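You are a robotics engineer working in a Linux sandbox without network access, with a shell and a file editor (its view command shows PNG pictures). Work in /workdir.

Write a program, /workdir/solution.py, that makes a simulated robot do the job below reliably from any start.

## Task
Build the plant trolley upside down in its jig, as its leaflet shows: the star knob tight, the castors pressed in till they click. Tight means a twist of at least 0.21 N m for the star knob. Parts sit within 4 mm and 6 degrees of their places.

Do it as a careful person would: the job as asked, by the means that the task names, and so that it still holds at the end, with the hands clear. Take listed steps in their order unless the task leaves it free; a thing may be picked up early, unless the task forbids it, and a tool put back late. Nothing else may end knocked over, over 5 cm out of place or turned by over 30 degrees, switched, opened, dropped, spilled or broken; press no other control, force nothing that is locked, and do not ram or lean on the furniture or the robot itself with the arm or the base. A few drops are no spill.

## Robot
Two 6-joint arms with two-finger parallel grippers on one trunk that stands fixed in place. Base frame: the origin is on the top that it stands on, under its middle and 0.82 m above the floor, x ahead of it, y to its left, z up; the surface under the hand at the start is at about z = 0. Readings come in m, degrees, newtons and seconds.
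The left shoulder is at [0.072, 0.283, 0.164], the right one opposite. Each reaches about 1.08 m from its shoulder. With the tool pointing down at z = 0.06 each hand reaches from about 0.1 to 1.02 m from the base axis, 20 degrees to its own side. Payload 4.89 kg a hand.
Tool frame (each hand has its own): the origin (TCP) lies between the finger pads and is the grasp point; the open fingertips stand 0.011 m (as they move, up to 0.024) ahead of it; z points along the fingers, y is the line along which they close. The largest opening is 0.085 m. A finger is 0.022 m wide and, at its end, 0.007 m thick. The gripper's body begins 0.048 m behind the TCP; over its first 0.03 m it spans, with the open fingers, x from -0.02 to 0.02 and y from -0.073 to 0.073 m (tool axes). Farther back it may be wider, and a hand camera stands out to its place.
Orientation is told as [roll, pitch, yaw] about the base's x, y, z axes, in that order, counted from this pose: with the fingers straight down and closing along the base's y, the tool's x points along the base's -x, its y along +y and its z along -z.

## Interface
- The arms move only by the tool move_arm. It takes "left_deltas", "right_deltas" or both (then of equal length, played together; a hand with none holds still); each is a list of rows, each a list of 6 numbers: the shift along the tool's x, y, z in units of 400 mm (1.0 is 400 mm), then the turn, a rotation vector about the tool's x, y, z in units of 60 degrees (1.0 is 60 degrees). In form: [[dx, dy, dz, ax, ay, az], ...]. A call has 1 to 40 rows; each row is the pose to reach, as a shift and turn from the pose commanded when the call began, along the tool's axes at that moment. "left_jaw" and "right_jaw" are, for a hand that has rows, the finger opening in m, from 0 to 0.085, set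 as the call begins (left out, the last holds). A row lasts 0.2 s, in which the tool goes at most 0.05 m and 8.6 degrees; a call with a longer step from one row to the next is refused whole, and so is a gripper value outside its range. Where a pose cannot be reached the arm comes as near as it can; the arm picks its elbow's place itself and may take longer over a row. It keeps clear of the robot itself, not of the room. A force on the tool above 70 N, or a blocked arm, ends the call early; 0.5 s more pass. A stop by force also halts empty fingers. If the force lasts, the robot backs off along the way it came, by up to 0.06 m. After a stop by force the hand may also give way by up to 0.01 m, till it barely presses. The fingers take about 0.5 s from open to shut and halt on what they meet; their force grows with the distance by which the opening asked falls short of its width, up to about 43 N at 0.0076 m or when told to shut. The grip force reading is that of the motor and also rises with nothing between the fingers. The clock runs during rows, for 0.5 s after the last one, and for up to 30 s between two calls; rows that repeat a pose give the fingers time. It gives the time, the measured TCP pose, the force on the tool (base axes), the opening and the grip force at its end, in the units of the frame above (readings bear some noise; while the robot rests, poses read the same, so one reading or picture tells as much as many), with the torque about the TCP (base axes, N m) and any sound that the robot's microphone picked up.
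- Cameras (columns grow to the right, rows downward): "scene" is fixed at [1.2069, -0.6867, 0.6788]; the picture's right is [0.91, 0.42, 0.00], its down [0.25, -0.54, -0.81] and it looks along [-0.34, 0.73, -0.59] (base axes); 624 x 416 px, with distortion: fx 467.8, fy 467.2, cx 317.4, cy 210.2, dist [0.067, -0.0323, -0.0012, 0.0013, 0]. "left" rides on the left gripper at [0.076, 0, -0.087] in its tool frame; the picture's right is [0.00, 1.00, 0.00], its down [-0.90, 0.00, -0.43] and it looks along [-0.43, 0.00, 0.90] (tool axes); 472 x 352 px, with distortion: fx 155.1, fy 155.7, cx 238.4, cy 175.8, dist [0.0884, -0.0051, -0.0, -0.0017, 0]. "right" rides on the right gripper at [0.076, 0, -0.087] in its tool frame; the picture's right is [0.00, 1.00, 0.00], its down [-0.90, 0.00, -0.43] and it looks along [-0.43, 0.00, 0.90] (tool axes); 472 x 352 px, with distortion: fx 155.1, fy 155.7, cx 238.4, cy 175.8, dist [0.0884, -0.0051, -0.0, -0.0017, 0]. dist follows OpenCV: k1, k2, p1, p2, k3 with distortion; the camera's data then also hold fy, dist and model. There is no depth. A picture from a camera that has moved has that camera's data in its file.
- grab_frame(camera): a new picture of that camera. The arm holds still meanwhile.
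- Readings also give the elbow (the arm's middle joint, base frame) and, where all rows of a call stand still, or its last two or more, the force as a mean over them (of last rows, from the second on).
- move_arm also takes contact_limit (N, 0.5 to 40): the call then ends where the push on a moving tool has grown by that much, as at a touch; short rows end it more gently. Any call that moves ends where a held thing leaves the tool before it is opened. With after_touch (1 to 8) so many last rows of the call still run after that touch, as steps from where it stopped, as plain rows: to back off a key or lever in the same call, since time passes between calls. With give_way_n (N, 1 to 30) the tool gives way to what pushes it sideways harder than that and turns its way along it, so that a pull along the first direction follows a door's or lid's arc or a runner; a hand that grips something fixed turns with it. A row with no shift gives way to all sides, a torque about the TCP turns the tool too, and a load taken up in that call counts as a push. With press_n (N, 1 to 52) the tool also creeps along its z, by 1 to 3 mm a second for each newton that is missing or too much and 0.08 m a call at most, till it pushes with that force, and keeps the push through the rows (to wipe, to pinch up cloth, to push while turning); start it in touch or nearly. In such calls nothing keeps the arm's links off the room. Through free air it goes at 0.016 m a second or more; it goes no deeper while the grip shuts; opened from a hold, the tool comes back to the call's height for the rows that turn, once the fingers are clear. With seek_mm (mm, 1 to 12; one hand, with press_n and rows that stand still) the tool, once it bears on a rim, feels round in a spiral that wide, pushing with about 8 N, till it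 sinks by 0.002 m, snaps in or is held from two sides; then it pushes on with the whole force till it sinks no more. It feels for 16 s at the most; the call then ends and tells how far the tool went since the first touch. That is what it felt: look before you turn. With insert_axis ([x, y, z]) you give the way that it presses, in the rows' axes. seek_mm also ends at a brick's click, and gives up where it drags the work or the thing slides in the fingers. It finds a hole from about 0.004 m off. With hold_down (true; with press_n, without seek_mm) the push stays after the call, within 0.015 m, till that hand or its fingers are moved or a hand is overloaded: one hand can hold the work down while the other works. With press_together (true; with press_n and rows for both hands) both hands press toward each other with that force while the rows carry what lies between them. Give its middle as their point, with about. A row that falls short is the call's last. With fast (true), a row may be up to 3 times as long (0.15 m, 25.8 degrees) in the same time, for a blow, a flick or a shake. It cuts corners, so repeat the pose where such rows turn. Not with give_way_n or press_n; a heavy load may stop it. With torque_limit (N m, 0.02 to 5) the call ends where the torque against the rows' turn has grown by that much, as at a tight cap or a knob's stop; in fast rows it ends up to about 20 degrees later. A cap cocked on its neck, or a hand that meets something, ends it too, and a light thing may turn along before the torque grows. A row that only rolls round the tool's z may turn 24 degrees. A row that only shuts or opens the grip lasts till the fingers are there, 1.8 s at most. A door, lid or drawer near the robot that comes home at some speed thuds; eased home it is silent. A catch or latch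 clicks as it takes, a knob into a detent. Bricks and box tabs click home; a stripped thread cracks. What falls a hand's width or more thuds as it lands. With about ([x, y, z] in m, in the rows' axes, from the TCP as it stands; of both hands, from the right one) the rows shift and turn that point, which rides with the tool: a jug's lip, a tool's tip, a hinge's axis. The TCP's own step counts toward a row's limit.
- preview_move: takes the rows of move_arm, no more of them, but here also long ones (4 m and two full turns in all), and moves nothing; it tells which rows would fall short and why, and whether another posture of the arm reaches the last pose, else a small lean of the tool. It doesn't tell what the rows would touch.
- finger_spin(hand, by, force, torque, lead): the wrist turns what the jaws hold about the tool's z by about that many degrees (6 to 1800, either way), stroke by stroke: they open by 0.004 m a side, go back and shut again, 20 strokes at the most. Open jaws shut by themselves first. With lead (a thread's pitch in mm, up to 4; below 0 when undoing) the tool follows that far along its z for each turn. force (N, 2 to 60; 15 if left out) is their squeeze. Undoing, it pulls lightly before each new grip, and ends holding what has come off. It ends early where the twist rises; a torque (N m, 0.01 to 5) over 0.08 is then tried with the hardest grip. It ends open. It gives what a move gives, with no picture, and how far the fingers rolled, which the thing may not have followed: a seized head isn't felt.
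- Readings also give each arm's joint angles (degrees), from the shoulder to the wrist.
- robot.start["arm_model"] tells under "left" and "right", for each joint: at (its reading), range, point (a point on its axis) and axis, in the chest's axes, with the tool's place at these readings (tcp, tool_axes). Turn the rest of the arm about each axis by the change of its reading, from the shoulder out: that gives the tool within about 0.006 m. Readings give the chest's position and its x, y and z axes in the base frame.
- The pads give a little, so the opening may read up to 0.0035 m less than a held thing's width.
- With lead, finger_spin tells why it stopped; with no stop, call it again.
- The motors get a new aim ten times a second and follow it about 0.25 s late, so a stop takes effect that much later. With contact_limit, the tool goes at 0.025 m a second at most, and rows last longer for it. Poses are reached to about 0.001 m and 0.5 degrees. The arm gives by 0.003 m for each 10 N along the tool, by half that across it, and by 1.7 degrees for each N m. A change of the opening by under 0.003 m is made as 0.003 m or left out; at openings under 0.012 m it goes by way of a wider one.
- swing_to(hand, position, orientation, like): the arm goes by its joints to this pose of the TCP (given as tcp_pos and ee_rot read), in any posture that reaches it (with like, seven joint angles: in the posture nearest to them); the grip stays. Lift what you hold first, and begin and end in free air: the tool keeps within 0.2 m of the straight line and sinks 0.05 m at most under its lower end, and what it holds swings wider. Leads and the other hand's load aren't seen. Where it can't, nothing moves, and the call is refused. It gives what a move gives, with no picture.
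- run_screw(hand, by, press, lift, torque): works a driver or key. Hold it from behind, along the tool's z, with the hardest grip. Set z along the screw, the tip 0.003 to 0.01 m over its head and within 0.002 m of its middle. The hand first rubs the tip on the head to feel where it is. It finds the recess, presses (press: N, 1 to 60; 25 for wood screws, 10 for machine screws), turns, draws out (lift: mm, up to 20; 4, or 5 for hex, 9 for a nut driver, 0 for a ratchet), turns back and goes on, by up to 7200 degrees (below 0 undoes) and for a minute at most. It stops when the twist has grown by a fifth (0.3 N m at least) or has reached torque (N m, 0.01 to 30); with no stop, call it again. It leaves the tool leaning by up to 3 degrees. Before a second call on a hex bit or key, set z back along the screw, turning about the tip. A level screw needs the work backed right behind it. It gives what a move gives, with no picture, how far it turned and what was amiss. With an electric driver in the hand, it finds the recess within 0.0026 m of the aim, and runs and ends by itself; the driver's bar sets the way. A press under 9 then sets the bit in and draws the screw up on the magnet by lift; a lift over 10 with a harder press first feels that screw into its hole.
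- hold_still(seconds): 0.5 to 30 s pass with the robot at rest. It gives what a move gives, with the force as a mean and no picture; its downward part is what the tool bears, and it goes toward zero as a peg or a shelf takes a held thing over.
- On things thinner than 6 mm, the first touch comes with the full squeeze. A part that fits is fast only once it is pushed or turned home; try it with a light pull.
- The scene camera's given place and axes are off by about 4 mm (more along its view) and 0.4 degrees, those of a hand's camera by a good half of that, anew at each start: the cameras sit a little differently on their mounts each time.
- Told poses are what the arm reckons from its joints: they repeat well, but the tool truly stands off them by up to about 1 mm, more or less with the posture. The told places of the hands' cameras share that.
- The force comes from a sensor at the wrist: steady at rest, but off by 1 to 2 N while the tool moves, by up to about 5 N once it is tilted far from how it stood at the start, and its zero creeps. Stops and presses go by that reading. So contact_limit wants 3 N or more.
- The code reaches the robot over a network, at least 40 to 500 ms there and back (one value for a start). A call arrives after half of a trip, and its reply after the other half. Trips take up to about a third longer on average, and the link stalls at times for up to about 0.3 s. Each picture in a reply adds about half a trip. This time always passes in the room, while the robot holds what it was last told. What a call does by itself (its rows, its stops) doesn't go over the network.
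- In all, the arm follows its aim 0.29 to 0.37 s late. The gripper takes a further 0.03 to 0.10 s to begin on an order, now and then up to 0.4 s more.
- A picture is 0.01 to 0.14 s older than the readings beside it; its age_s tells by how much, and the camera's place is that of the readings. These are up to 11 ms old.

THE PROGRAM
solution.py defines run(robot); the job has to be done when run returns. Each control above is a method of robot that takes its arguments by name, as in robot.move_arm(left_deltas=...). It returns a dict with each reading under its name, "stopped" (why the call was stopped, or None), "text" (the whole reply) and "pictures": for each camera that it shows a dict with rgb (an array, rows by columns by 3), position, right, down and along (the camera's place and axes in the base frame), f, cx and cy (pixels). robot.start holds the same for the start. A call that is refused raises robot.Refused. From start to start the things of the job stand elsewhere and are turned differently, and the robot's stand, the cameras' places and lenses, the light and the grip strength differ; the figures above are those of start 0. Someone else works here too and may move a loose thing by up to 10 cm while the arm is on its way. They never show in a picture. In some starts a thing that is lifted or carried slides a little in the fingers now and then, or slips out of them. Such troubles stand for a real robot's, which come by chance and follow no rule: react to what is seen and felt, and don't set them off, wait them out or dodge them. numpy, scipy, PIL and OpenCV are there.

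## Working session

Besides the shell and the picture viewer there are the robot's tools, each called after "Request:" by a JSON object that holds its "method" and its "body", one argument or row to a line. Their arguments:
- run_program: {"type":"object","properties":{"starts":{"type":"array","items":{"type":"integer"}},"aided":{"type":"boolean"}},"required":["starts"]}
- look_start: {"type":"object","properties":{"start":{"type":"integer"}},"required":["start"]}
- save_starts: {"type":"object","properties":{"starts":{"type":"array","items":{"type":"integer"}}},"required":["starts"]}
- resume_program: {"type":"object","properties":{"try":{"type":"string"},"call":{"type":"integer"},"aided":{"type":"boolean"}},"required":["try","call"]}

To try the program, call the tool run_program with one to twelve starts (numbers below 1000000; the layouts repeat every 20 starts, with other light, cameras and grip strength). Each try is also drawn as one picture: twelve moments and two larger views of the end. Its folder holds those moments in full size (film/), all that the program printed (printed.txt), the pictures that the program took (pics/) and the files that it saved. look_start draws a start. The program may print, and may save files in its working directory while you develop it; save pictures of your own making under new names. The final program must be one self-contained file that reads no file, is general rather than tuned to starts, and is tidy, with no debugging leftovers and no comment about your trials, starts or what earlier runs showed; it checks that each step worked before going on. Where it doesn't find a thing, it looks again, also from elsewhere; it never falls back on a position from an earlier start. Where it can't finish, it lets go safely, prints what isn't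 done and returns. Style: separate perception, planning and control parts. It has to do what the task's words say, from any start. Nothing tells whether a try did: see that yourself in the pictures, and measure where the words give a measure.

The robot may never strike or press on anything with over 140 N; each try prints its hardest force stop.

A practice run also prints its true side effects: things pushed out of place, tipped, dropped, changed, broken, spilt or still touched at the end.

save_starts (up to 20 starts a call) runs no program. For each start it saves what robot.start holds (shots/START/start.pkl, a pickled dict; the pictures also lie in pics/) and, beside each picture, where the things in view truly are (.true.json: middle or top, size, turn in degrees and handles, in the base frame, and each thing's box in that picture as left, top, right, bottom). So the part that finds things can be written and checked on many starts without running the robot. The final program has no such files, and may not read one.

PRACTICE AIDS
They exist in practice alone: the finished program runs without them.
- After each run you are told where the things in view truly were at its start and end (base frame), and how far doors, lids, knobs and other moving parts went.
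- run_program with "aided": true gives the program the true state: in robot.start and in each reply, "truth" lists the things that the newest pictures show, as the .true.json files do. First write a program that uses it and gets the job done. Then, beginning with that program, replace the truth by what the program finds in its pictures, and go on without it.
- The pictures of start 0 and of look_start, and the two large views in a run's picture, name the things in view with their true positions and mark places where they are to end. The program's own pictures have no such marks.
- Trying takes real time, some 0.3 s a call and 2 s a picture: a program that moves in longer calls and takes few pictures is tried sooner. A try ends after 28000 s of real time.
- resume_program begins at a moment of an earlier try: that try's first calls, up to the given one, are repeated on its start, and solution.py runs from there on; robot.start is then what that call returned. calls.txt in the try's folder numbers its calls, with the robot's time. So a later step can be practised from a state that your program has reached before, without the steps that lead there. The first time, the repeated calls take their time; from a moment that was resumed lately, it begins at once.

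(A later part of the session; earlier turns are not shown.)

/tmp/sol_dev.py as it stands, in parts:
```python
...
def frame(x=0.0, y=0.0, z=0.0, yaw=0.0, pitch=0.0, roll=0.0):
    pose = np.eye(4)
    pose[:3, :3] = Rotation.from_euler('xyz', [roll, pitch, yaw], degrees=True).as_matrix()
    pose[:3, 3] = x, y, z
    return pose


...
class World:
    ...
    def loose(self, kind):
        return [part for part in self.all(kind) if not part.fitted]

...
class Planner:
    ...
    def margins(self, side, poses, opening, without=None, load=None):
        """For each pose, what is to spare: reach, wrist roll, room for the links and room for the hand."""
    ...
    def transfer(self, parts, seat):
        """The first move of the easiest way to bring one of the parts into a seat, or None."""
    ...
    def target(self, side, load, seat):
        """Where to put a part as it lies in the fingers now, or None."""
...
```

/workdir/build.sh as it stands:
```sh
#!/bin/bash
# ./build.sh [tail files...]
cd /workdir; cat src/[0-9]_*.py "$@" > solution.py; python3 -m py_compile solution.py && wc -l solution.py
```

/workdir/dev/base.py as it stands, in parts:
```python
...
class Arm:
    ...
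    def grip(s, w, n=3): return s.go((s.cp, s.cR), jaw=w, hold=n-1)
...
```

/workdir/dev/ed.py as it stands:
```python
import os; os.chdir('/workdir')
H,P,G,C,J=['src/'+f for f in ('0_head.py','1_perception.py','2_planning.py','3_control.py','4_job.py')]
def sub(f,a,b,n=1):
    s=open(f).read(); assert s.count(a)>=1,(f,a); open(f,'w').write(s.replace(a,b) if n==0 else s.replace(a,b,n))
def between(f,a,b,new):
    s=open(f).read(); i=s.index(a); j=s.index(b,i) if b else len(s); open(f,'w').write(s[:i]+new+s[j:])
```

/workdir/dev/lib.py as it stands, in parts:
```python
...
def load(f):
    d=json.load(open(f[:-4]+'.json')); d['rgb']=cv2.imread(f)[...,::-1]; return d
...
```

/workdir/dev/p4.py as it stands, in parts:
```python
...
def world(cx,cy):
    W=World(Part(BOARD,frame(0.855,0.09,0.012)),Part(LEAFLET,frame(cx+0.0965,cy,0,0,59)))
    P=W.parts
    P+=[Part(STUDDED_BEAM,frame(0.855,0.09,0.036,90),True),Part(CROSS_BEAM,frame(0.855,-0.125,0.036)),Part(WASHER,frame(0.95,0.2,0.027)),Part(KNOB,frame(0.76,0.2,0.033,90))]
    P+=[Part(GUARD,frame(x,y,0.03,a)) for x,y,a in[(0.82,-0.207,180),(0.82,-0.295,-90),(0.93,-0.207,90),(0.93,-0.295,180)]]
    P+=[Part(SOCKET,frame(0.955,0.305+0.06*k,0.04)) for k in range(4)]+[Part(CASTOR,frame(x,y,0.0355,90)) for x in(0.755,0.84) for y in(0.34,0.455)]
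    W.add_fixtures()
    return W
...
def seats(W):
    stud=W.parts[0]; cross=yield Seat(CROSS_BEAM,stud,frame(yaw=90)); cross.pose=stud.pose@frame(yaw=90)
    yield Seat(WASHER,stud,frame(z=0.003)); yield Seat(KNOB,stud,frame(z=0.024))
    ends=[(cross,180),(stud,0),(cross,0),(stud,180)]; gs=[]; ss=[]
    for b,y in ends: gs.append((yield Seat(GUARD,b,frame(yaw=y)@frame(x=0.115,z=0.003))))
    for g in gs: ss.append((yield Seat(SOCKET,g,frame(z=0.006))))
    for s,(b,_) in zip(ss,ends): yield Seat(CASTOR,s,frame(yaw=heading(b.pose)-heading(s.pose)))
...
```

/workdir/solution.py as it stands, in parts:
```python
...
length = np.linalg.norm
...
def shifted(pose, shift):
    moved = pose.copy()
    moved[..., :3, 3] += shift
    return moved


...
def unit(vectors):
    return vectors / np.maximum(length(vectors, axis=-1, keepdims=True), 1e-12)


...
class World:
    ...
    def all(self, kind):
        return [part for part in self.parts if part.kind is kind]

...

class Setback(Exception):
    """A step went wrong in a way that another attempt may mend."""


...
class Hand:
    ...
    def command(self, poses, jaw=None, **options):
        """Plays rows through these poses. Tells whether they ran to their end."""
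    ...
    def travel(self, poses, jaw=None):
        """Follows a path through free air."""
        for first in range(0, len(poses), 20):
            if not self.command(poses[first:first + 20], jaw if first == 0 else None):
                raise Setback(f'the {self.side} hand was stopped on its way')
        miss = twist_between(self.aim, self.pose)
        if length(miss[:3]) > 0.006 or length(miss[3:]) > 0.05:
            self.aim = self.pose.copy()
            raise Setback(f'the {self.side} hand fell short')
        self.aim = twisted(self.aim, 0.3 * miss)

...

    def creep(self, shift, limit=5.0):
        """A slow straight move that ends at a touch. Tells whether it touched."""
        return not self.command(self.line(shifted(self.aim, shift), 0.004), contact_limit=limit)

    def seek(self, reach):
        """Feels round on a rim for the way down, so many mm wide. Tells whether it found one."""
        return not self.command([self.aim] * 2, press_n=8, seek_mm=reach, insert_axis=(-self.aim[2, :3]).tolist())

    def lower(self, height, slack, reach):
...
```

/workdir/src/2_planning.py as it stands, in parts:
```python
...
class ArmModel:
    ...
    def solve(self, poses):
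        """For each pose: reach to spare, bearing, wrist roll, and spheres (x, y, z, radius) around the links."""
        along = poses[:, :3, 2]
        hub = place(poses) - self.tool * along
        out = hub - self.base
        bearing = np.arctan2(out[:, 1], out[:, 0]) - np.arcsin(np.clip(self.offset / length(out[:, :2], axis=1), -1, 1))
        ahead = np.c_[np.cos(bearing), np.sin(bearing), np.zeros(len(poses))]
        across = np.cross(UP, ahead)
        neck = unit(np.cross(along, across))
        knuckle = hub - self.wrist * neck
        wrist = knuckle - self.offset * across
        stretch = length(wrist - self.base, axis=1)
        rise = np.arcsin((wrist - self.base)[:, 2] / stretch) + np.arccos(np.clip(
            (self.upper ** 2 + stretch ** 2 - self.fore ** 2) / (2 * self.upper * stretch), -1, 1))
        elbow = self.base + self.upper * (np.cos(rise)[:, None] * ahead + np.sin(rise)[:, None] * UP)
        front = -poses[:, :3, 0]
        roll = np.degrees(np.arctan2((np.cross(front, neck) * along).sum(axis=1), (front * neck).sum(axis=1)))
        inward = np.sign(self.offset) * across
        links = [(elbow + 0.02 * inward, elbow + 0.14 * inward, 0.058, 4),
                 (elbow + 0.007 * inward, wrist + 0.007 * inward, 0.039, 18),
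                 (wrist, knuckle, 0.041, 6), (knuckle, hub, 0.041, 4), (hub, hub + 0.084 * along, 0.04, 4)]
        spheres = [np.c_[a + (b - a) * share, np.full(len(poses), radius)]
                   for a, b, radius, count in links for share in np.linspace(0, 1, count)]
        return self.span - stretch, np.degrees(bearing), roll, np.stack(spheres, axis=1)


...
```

```bash
cd /workdir/dev; cat p4.py p11.py; python3 - <<'E'
import json,glob
for s in range(20):
    for f in sorted(glob.glob('/workdir/shots/%d/pics/*.true.json'%s)):
        d=json.load(open(f)); d=d if isinstance(d,list) else d.get('things',d)
        t=[t for t in d if 'leaflet' in t['name']]
        if t: print(s,t[0]['centre'],t[0]['yaw'],end=' | '); break
E
```

```text
from lib import *
import time
def world(cx,cy):
    W=World(Part(BOARD,frame(0.855,0.09,0.012)),Part(LEAFLET,frame(cx+0.0965,cy,0,0,59)))
    P=W.parts
    P+=[Part(STUDDED_BEAM,frame(0.855,0.09,0.036,90),True),Part(CROSS_BEAM,frame(0.855,-0.125,0.036)),Part(WASHER,frame(0.95,0.2,0.027)),Part(KNOB,frame(0.76,0.2,0.033,90))]
    P+=[Part(GUARD,frame(x,y,0.03,a)) for x,y,a in[(0.82,-0.207,180),(0.82,-0.295,-90),(0.93,-0.207,90),(0.93,-0.295,180)]]
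    P+=[Part(SOCKET,frame(0.955,0.305+0.06*k,0.04)) for k in range(4)]+[Part(CASTOR,frame(x,y,0.0355,90)) for x in(0.755,0.84) for y in(0.34,0.455)]
    W.add_fixtures()
    return W
def desc(pl,side,T,part,w):
    m=pl.margins(side,T[None],w+FINGER_PLAY,part); z=T[:3,2]
    return '%s ln%3.0f az%5.0f cam%5.0f|re%4.0f ro%4.0f li%4.0f h%4.1f'%(np.round(place(T),3),np.degrees(np.arccos(-z[2])),np.degrees(np.arctan2(z[1],z[0])),heading(T),m[0][0]*1e3,m[1][0],m[2][0]*1e3,m[3][0]*1e3)
def seats(W):
    stud=W.parts[0]; cross=yield Seat(CROSS_BEAM,stud,frame(yaw=90)); cross.pose=stud.pose@frame(yaw=90)
    yield Seat(WASHER,stud,frame(z=0.003)); yield Seat(KNOB,stud,frame(z=0.024))
    ends=[(cross,180),(stud,0),(cross,0),(stud,180)]; gs=[]; ss=[]
    for b,y in ends: gs.append((yield Seat(GUARD,b,frame(yaw=y)@frame(x=0.115,z=0.003))))
    for g in gs: ss.append((yield Seat(SOCKET,g,frame(z=0.006))))
    for s,(b,_) in zip(ss,ends): yield Seat(CASTOR,s,frame(yaw=heading(b.pose)-heading(s.pose)))
def inst(pl,seat,parts=None,show=True):
    parts=parts or pl.world.loose(seat.kind)
    for k in range(6):
        t0=time.time(); t=pl.transfer(parts,seat)
        if t is None: print(seat.kind.name,'NO PLAN %.1fs'%(time.time()-t0)); return None
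        g=t.target.pose
        if show: print(seat.kind.name[:6] if t.target.final else '  stop',t.side[0],'w%.0f'%(t.grip.width*1e3),'c%.1f'%t.grip.cost,desc(pl,t.side,t.pick,t.part,t.grip.width),'->',desc(pl,t.side,g@t.grip.pose,t.part,t.grip.width),'tilt %.0f'%tilt(g),'%.1f %.1fs'%(t.cost,time.time()-t0))
        t.part.pose=g; parts=[t.part]
        if t.target.final: t.part.fitted=True; return t.part
    print('LOOP')
if __name__=='__main__':
  st=pickle.load(open('/workdir/shots/0/start.pkl','rb'))
  for cx,cy in [(0.593,0.137),(0.58,0.046)][:int(sys.argv[1])]:
    W=world(cx,cy); pl=Planner(st,W); gen=seats(W); seat=next(gen)
    try:
        while True: seat=gen.send(inst(pl,seat))
    except StopIteration: pass
from p4 import *
import warnings; warnings.simplefilter('ignore')
st=pickle.load(open('/workdir/shots/0/start.pkl','rb'))
rng=np.random.default_rng(int(sys.argv[1])); N=int(sys.argv[2]); names=sys.argv[3:]
TRUE={KNOB:[(0,0),(60,0),(90,0),(180,0)],SOCKET:[(0,0),(0,78.7),(0,180)],WASHER:[(0,0)],GUARD:[(0,0),(180,0),(90,0),(0,90)],CASTOR:CASTOR.rests}
TRUE[CASTOR]=[(0,-118)]; TRUE[GUARD]=[(0,-90)]
for it in range(N):
    kind=KINDS[rng.choice(names)]
    W=world(rng.uniform(0.571,0.593),rng.uniform(0.046,0.137)); pl=Planner(st,W); gen=seats(W); seat=next(gen); skip=rng.integers(kind.count)
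    while seat.kind is not kind or skip:
        skip-=seat.kind is kind
        p=W.loose(seat.kind)[0]; p.pose=seat.pose; p.fitted=True; seat=gen.send(p)
    part=W.loose(kind)[0]; a=place(part.pose).copy(); b=place(seat.pose)
    roll,pitch=TRUE[kind][rng.integers(len(TRUE[kind]))]
    while True:
        xy=(a+(b-a)*rng.uniform())[:2]+rng.normal(size=2)*0.035
        rest=frame(yaw=rng.uniform(0,360))@frame(roll=roll,pitch=pitch)
        part.pose=shifted(rest,np.r_[xy,0.012-carried(rest,kind.cloud)[:,2].min()])
        if abs(xy[0]-0.855)<0.15 and min(t.box.distance(part.cloud).min() for t in W.things(part))>0: break
    print('---',kind.name,(roll,pitch),np.round(xy,3),'yaw %.0f'%heading(rest),'gap %.0f'%(1e3*min(t.box.distance(part.cloud).min() for t in W.things(part))),'seat',np.round(b[:2],2),flush=True)
    inst(pl,seat,[part])
8 [0.579, 0.046, 0.133] 90.0 | 9 [0.577, 0.112, 0.133] 88.0 | 14 [0.582, 0.058, 0.133] 87.0 | 17 [0.581, 0.087, 0.133] 87.0 | 18 [0.571, 0.102, 0.133] 89.0 | 19 [0.593, 0.137, 0.133] 91.0 | 
```

```bash
cd /workdir/dev; cat > p12.py <<'E'
from p4 import *
import warnings; warnings.simplefilter('ignore')
st=pickle.load(open('/workdir/shots/0/start.pkl','rb'))
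for cx,cy,yaw in eval(sys.argv[1]):
    W=world(cx,cy); W.leaflet.pose=frame(cx,cy,0,yaw)@frame(x=0.0965,pitch=59); pl=Planner(st,W); gen=seats(W); seat=next(gen); out=[]
    try:
        while True:
            parts=W.loose(seat.kind); res=None
            for k in range(5):
                t=pl.transfer(parts,seat)
                if t is None: out.append(seat.kind.name[:6]+' NOPLAN'); raise StopIteration
                g=t.target.pose; li=pl.margins(t.side,np.array([t.pick,g@t.grip.pose]),0.05,t.part)[2]*1e3
                if li.min()<22 or not t.target.final: out.append('%s%s %s %.0f/%.0f c%.0f'%(seat.kind.name[:6],'' if t.target.final else '(stop)',t.side[0],*li,t.cost))
                t.part.pose=g; parts=[t.part]
                if t.target.final: t.part.fitted=True; break
            seat=gen.send(t.part)
    except StopIteration: pass
    print(cx,cy,yaw,'; '.join(out),flush=True)
E
python3 p12.py "[(0.595,0.137,1),(0.595,0.04,-3),(0.595,0.09,3)]" & python3 p12.py "[(0.58,0.046,0),(0.571,0.102,-1),(0.6,0.06,3)]"; wait
```

```text
0.595 0.137 1 end gu(stop) r 97/71 c13; end gu l 52/13 c10; end gu(stop) r 97/71 c5; socket l 101/16 c8
0.58 0.046 0 cross  r 95/17 c4; end gu(stop) r 97/69 c10; end gu(stop) r 97/69 c5
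0.595 0.04 -3 cross  r 90/15 c5; end gu(stop) r 97/66 c11; end gu l 47/21 c7; end gu(stop) r 97/66 c5
0.571 0.102 -1 end gu(stop) r 97/97 c12; end gu l 60/16 c8; end gu(stop) r 97/97 c5
0.595 0.09 3 cross  r 94/21 c3; end gu(stop) r 97/68 c13; end gu l 57/12 c9; end gu(stop) r 97/68 c6
0.6 0.06 3 cross  r 68/9 c6; end gu(stop) r 97/63 c11; end gu l 48/17 c8; end gu(stop) r 97/64 c5
```

```bash
cd /workdir/dev; python3 - <<'E'
from ed import *
sub(G,"wrist + 0.007 * inward, 0.039, 18)","wrist + 0.007 * inward, 0.0455, 18)")
E
sed -i 's/li.min()<22/li.min()<15/' p12.py
python3 p12.py "[(0.595,0.137,1),(0.595,0.04,-3),(0.595,0.09,3),(0.6,0.14,-3),(0.605,0.04,0)]" & python3 p12.py "[(0.58,0.046,0),(0.571,0.102,-1),(0.6,0.06,3),(0.6,0.03,3),(0.605,0.14,0)]"; wait
```

```text
0.58 0.046 0 cross  r 75/12 c6; end gu(stop) r 97/62 c11; end gu(stop) r 97/62 c5
0.595 0.137 1 end gu(stop) r 97/71 c16; end gu l 45/7 c12; end gu(stop) r 97/72 c5; socket l 99/11 c10
0.595 0.04 -3 cross  r 71/11 c6; end gu(stop) r 97/59 c12; end gu l 41/14 c8; end gu(stop) r 97/59 c5
0.571 0.102 -1 end gu(stop) r 97/91 c14; end gu l 55/13 c10; end gu(stop) r 97/91 c5
0.595 0.09 3 cross  r 94/15 c4; end gu(stop) r 97/61 c15; end gu l 52/9 c11; end gu(stop) r 97/62 c6
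0.6 0.06 3 cross  r 68/3 c9; end gu(stop) r 97/63 c13; end gu l 41/12 c9; end gu(stop) r 97/57 c5
0.6 0.14 -3 end gu(stop) r 97/78 c18; end gu l 40/2 c15; end gu(stop) r 97/78 c5; socket l 104/7 c12
0.6 0.03 3 cross  r 69/2 c9; end gu(stop) r 97/42 c10; end gu(stop) r 97/42 c5
0.605 0.04 0 cross  r 73/4 c9; end gu(stop) r 97/57 c12; end gu(stop) r 97/51 c5
0.605 0.14 0 end gu(stop) r 97/67 c18; end gu l 44/3 c14; end gu(stop) r 97/67 c5; socket l 101/7 c11
```

```bash
cd /workdir/runs; grep -l "passed its limit" */trace.txt; grep -h "passed its limit" */trace.txt | cut -c1-330; echo; grep -h -A1 "sight end guard" 021_*/log.txt | grep -v "^--" | grep lowered | cut -d' ' -f4 | tr '\n' ' '; echo; grep -h -B1 "lowered" 021_start123/log.txt | cut -c1-150 | head -60; sed -n 290p 021_start123/calls.txt | cut -c1-600
```

```text
014_start100/trace.txt
021_start123/trace.txt
205 610.5 move_arm {'left_deltas': 2, 'left_jaw': 0.0} [0.9507, 0.3097, 0.0641] [-0.1, 20.6, 149.9] F [-0.7, 0.0, 5.9] T [-0.03, -0.05, 0.07] w 0.024 j7 147.0 ['stops so far: 1, the hardest at 70 N', 'stopped in row 1 (left hand): the force on the tool passed its limit at 70 N (the readings are from after the stop); the commande
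290 871.0 move_arm {'left_deltas': 7, 'contact_limit': 5.0} [0.8555, 0.2063, 0.0641] [0.0, 3.9, 135.3] F [4.3, -0.4, -0.8] T [0.04, 0.06, -0.03] w 0.0229 j7 140.3 ['stops so far: 1, the hardest at 70 N', 'stopped in row 7 (left hand): the force on the tool passed its limit at 70 N (the readings are from after the stop); the comm

2.0 1.9 1.9 2.1 1.9 2.2 1.7 1.2 2.3 1.3 1.7 1.4 2.1 2.2 1.3 2.1 
[69 226] sight studded beam True 0.74 moved [1.2 0.4 0. ] -0.2 true-est [-0.   0.5 -0. ] dyaw -0 dtilt -0
[72 232] lowered 0.1
--
[92 273]    ! move_arm ['the left tool went since the first touch: [-0.002, 0.0029, -0.0082]']
[92 273] lowered 2.5
--
[167 615]    ! move_arm ['the left tool went since the first touch: [-0.0012, 0.0, -0.0015]']
[167 615] lowered 0.8
--
[210 722] sight studded beam True 1.00 moved [ 0.1 -0.8  0. ] 0.5 
[213 729] lowered 0.2
--
[233 766]    ! move_arm ['the right tool went since the first touch: [0.0008, 0.0003, -0.0147]']
[233 766] lowered 0.3
--
[252 801]    ! move_arm ['the right tool went since the first touch: [-0.0013, -0.0016, -0.015]']
[252 801] lowered -0.0
--
[273 843]    ! move_arm ['the left tool went since the first touch: [-0.003, -0.0007, -0.0149]']
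[273 843] lowered 2.0
--
[290 871]    ! move_arm ['stopped in row 7 (left hand): the force on the tool passed its limit at 70 N (the readings are from after the stop); the com
[290 871] lowered 2.6
--
[304 895] sight end guard True 1.00 moved [0.1 2.  0. ] -0.2 true-est [-0.2 -0.3 -0. ] dyaw -1 dtilt -0
[307 901] lowered 1.7
--
[321 924] sight end guard True 0.99 moved [-0.4  0.8  0. ] -0.3 true-est [ 0.2  0.2 -0. ] dyaw -0 dtilt -0
[324 930] lowered 1.2
--
[342 968] sight socket True 1.00 moved [1.  0.2 0. ] -0.0 true-est [ 0.1 -0.7 -0. ] dyaw 0 dtilt -0
[345 974] lowered 0.7
--
[367 1012] sight socket True 1.00 moved [-0.2  0.6  0. ] 0.0 true-est [ 0.3 -0.4 -0. ] dyaw 0 dtilt -0
[370 1019] lowered 1.0
--
[391 1055] sight socket True 1.00 moved [ 1.1 -0.8  0. ] -0.0 true-est [-0.2 -0.1 -0. ] dyaw 0 dtilt -0
[394 1061] lowered 1.1
--
[439 1191]    ! move_arm ['the left tool went since the first touch: [0.0006, 0.0007, -0.0009]']
[439 1191] lowered 4.2
290 871.0 s move_arm
```

```bash
cd /workdir/dev; python3 - <<'E'
from ed import *
between(C,'    def creep(','    def seek(','''    def creep(self, shift, limit=5.0):
        """A slow straight move, slowest at its end, that stops at a touch. Tells whether it touched."""
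        to_go = np.r_[np.arange(0, 0.008, 0.0016), np.arange(0.008, length(shift), 0.004)][::-1]
        poses = [shifted(self.aim, shift - rest * unit(shift)) for rest in to_go if rest <= length(shift)]
        return not all(self.command(poses[first:first + MOST_ROWS], contact_limit=limit)
                       for first in range(0, len(poses), MOST_ROWS))

''')
sub(C,"range(0, len(poses), 20):\n            if not self.command(poses[first:first + 20], jaw","range(0, len(poses), MOST_ROWS):\n            if not self.command(poses[first:first + MOST_ROWS], jaw")
sub(C,'''class Setback(Exception):''','''MOST_ROWS = 20                  # in one call


class Setback(Exception):''')
E
cd ..; ./build.sh; awk 'length>120 {print FILENAME":"FNR": "length}' src/*.py | wc -l; awk 'length>120 {print FNR": "$0}' src/*.py; python3 -m pyflakes solution.py
```

```text
1951 solution.py
50
193:                 self.areas[:, (length(away, axis=1) < np.ptp(piece.cloud[:, 0]) / 2) & (np.abs(away[:, 2]) < 1e-4)] *= -1
209:     pinches: tuple = ()         # ways to take it lying: a frame between the pads, which close along its y, and the width
227:         return replace(self, pieces=[Piece(piece.cloud, piece.stuff, piece.contrast or ANY, piece.hole) for piece in self.pieces])
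264:     return [Piece(cloud, 'green', GREENER) for cloud in lobes + core] + [Piece(circle(0.003, -0.021), 'green', GREENER, hole=True)]
289:         pieces += [Piece(carried(side, tyre), 'tyre', ANY), Piece(carried(side, cylinder(0.0143, 0.018, 0.019)), 'dark'),
315: SOCKET = Kind('socket', socket_pieces(), ROUND, count=4, stands=0.028, patches=(('shade', 0.01, -0.002), ('white', 0.026, -0.004)),
321:               pinches=((frame(*AXLE), 0.038),) + tuple((frame(*AXLE, pitch=pitch) @ frame(y=side * 0.0145, yaw=90), 0.040)
397:         near = length(misses[0, :2]) < leeway and -0.003 < misses[0, 2] < {KNOB: 0.013, CASTOR: 0.005}.get(self.kind, 0.002)
447:         for kind, half, margin, top in ((CASTOR, 0.019, 0.025, -0.0015), (SOCKET, 0.0175, 0.021, -0.0115), (WASHER, 0.008, 0.008, -0.003)):
457:             self.fixtures.append(fixture(beam.pose @ frame(x, y, -BEAM_HEIGHT), (-half_x, -half_y, 0), (half_x, half_y, 0.010)))
124:         if piece.contrast is None or not piece.solid and abs(unit(eye - piece.cloud.mean(axis=0)) @ piece.normal) < 0.25:
275:     """Where near a guess a rectangle has the most of its stuff just inside its edges and the least just outside, or None.
380:     """For each stuff of a kind: how much each pixel speaks for it (1) or against it (-1); 0 where a look-alike is known."""
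395:     plane = np.stack(np.meshgrid(*(np.arange(-half, half, pitch) for half in BOARD.high[:2] + 0.08), [0], indexing='ij'), -1)[:, :, 0]
396:     layers = np.array([carried(world.board.pose, plane + UP * height) for height in 0.3 * size + np.array([0, 0.012, 0.024])])
403:     clearness = np.array([cv2.GaussianBlur(layer, (0, 0), 0.25 * size / pitch) - cv2.GaussianBlur(layer, (0, 0), 0.7 * size / pitch)
428:     """Scatters poses round a pivot and lets each climb a score; the weaker ones drop out. Returns the rest, best first."""
455:     """A measured pose, set right by what is under the part: level if it nearly is, and bearing on the nearest support."""
459:         pose = frame(*carried(pose, [kind.middle])[0], heading(pose), roll=180 * (pose[2, 2] < 0)) @ frame(*-kind.middle)
474:     boxes = [thing.box for thing in things if thing.kind is not CASTOR and thing.box.distance(point) < length(kind.high - kind.low)]
478:         """Its colours count for a pose, and reaching into the ground or, unless it stands in a hole, into things against it."""
480:         sunk = [world.ground(clouds) - clouds[..., 2]] + [-box.distance(clouds) * (poses[:, 2, 2:3] < 0.99) for box in boxes]
484:     swarm = climb(lambda poses: likelihood(poses @ centred), frame(*point), (shift, shift, 0.008, kind.tumbles, kind.tumbles, 170), 1500)
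485:     found = [fit(views, kind.whole, pose, (0.004, 0.004, 0.004, 10, 10, 10), pose @ inverse(centred), (4.0, 3.0, 2.0, 2.0, 1.5))
501:     found = [(*fit([view], kind.edges(taken), shifted(taken, aside * pivot[:3, 0]), spread, pivot, (4.0, 3.0, 2.0, 1.5)), aside)
508:     """How a carried part lies in the fingers: as before or, if the picture tells so, slid and tipped between the pads."""
516:         for slide, tip in itertools.product(np.arange(-0.004 * bool(load.doubts), 0.027, 0.003), (0, -6, 6, -14, 14, -25, 25, -38, 38)):
520:                 pose, match = fit([view], edges, guess, (0.0004, 0.0005, 0.002, 0.2, 1 + abs(tip) / 4 + sway, 0.3), slid)
63:     finger += [(0.0, gap + 0.0035, tip - 0.0035, 0.0035)] + [(x, gap + 0.008, tip - 0.018, 0.008) for x in (-0.004, 0.004)]
154:         link_room = (np.minimum(self.world.leaflet.box.distance(links[..., :3]), links[..., 2] - LINK_HEIGHT) - links[..., 3]).min(axis=1)
170:         return np.where(possible, tight + lean / 20 + 4 * np.maximum(-poses[:, 2, 0], 0) + 4 * np.abs(poses[:, 2, 1]), np.inf)
183:             for weight, stage in ((1.0, shifted(work, leeway * UP)), (0.3, shifted(work, (part.kind.travel + 0.012) * UP)), (0.3, look_pose(work))):
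201:             strains += 8 * np.exp(5 * (np.abs(tools[..., :3, 1] @ failed[:3, 1]) + tools[..., :3, 2] @ failed[:3, 2] - 2))
220:             rest = shifted(rest, -carried(rest, [kind.middle])[0] * (1, 1, 0) - UP * carried(rest, kind.cloud)[:, 2].min())
222:             stops += [Seat(kind, board, inverse(board.pose) @ frame(*spot, yaw) @ rest, final=False) for yaw in range(0, span, 30)]
224:             if socket.fitted and all(length(place(other.pose) - place(socket.pose)) > 0.01 for other in self.world.all(CASTOR) if other is not part):
231:         strains = np.array([[self.put_strain(side, part, target, grips).min(axis=0) for side in SIDES] for target in [seat] + stops])
248:         if tilt(parts[0].pose) > 45 and all(frame(roll=roll, pitch=pitch)[2, :3] @ parts[0].pose[2, :3] < 0.97 for roll, pitch in rests):
261:         return min((option for option in options if np.isfinite(option.cost)), key=lambda option: option.cost, default=None)
267:         costs = (picks + np.abs(first) / 600)[:, None] + self.put_strain(side, part, target, [grip]).T + np.abs(first[:, None] - second) / 300
285:         """How shut fingers can draw a part towards free room: the side, the tool's pose on its top and the shift; or None."""
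294:             strains = sum(self.strain(side, shifted(poses, way), 0.0, part) for way in (0.002 * UP, shift + 0.002 * UP, 0.03 * UP))
302:         return np.array([frame(*point) @ leaning(heading(self.world.board.pose) + yaw, lean, bearing) for yaw in yaws for lean in LEANS])
331:         poses[:, :3, :3] = Rotation.from_rotvec(leans[0] + (leans[1] - leans[0]) * shares).as_matrix() @ poses[:, :3, :3]
347:             fine = np.concatenate([poses, shifted(poses, (place(np.concatenate([[start], poses[:-1]])) - place(poses)) / 2)])
97:         """Goes down to a height, feeling for the way in where it stops short. Tells whether it came within some slack."""
164:         hand.travel(self.planner.route(hand.side, hand.aim, goal, max(hand.opening, opening or 0.0), hand.load), opening)
54:         points = sorted((place(pose) for _, pose in marks), key=lambda point: self.planner.viewpoints(side, point, THREE_SIDES, FROM_NEAR)[1])
148:         hand.glide(shifted(hand.aim, max(part.kind.travel + 0.015, self.world.floor + 0.045 - part.cloud[:, 2].min()) * UP))
242:         if not (sight(self.station.look(hand), part, self.world) and seat.holds(part)) or kind is KNOB and not part.fast:
python3.13: No module named pyflakes
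```

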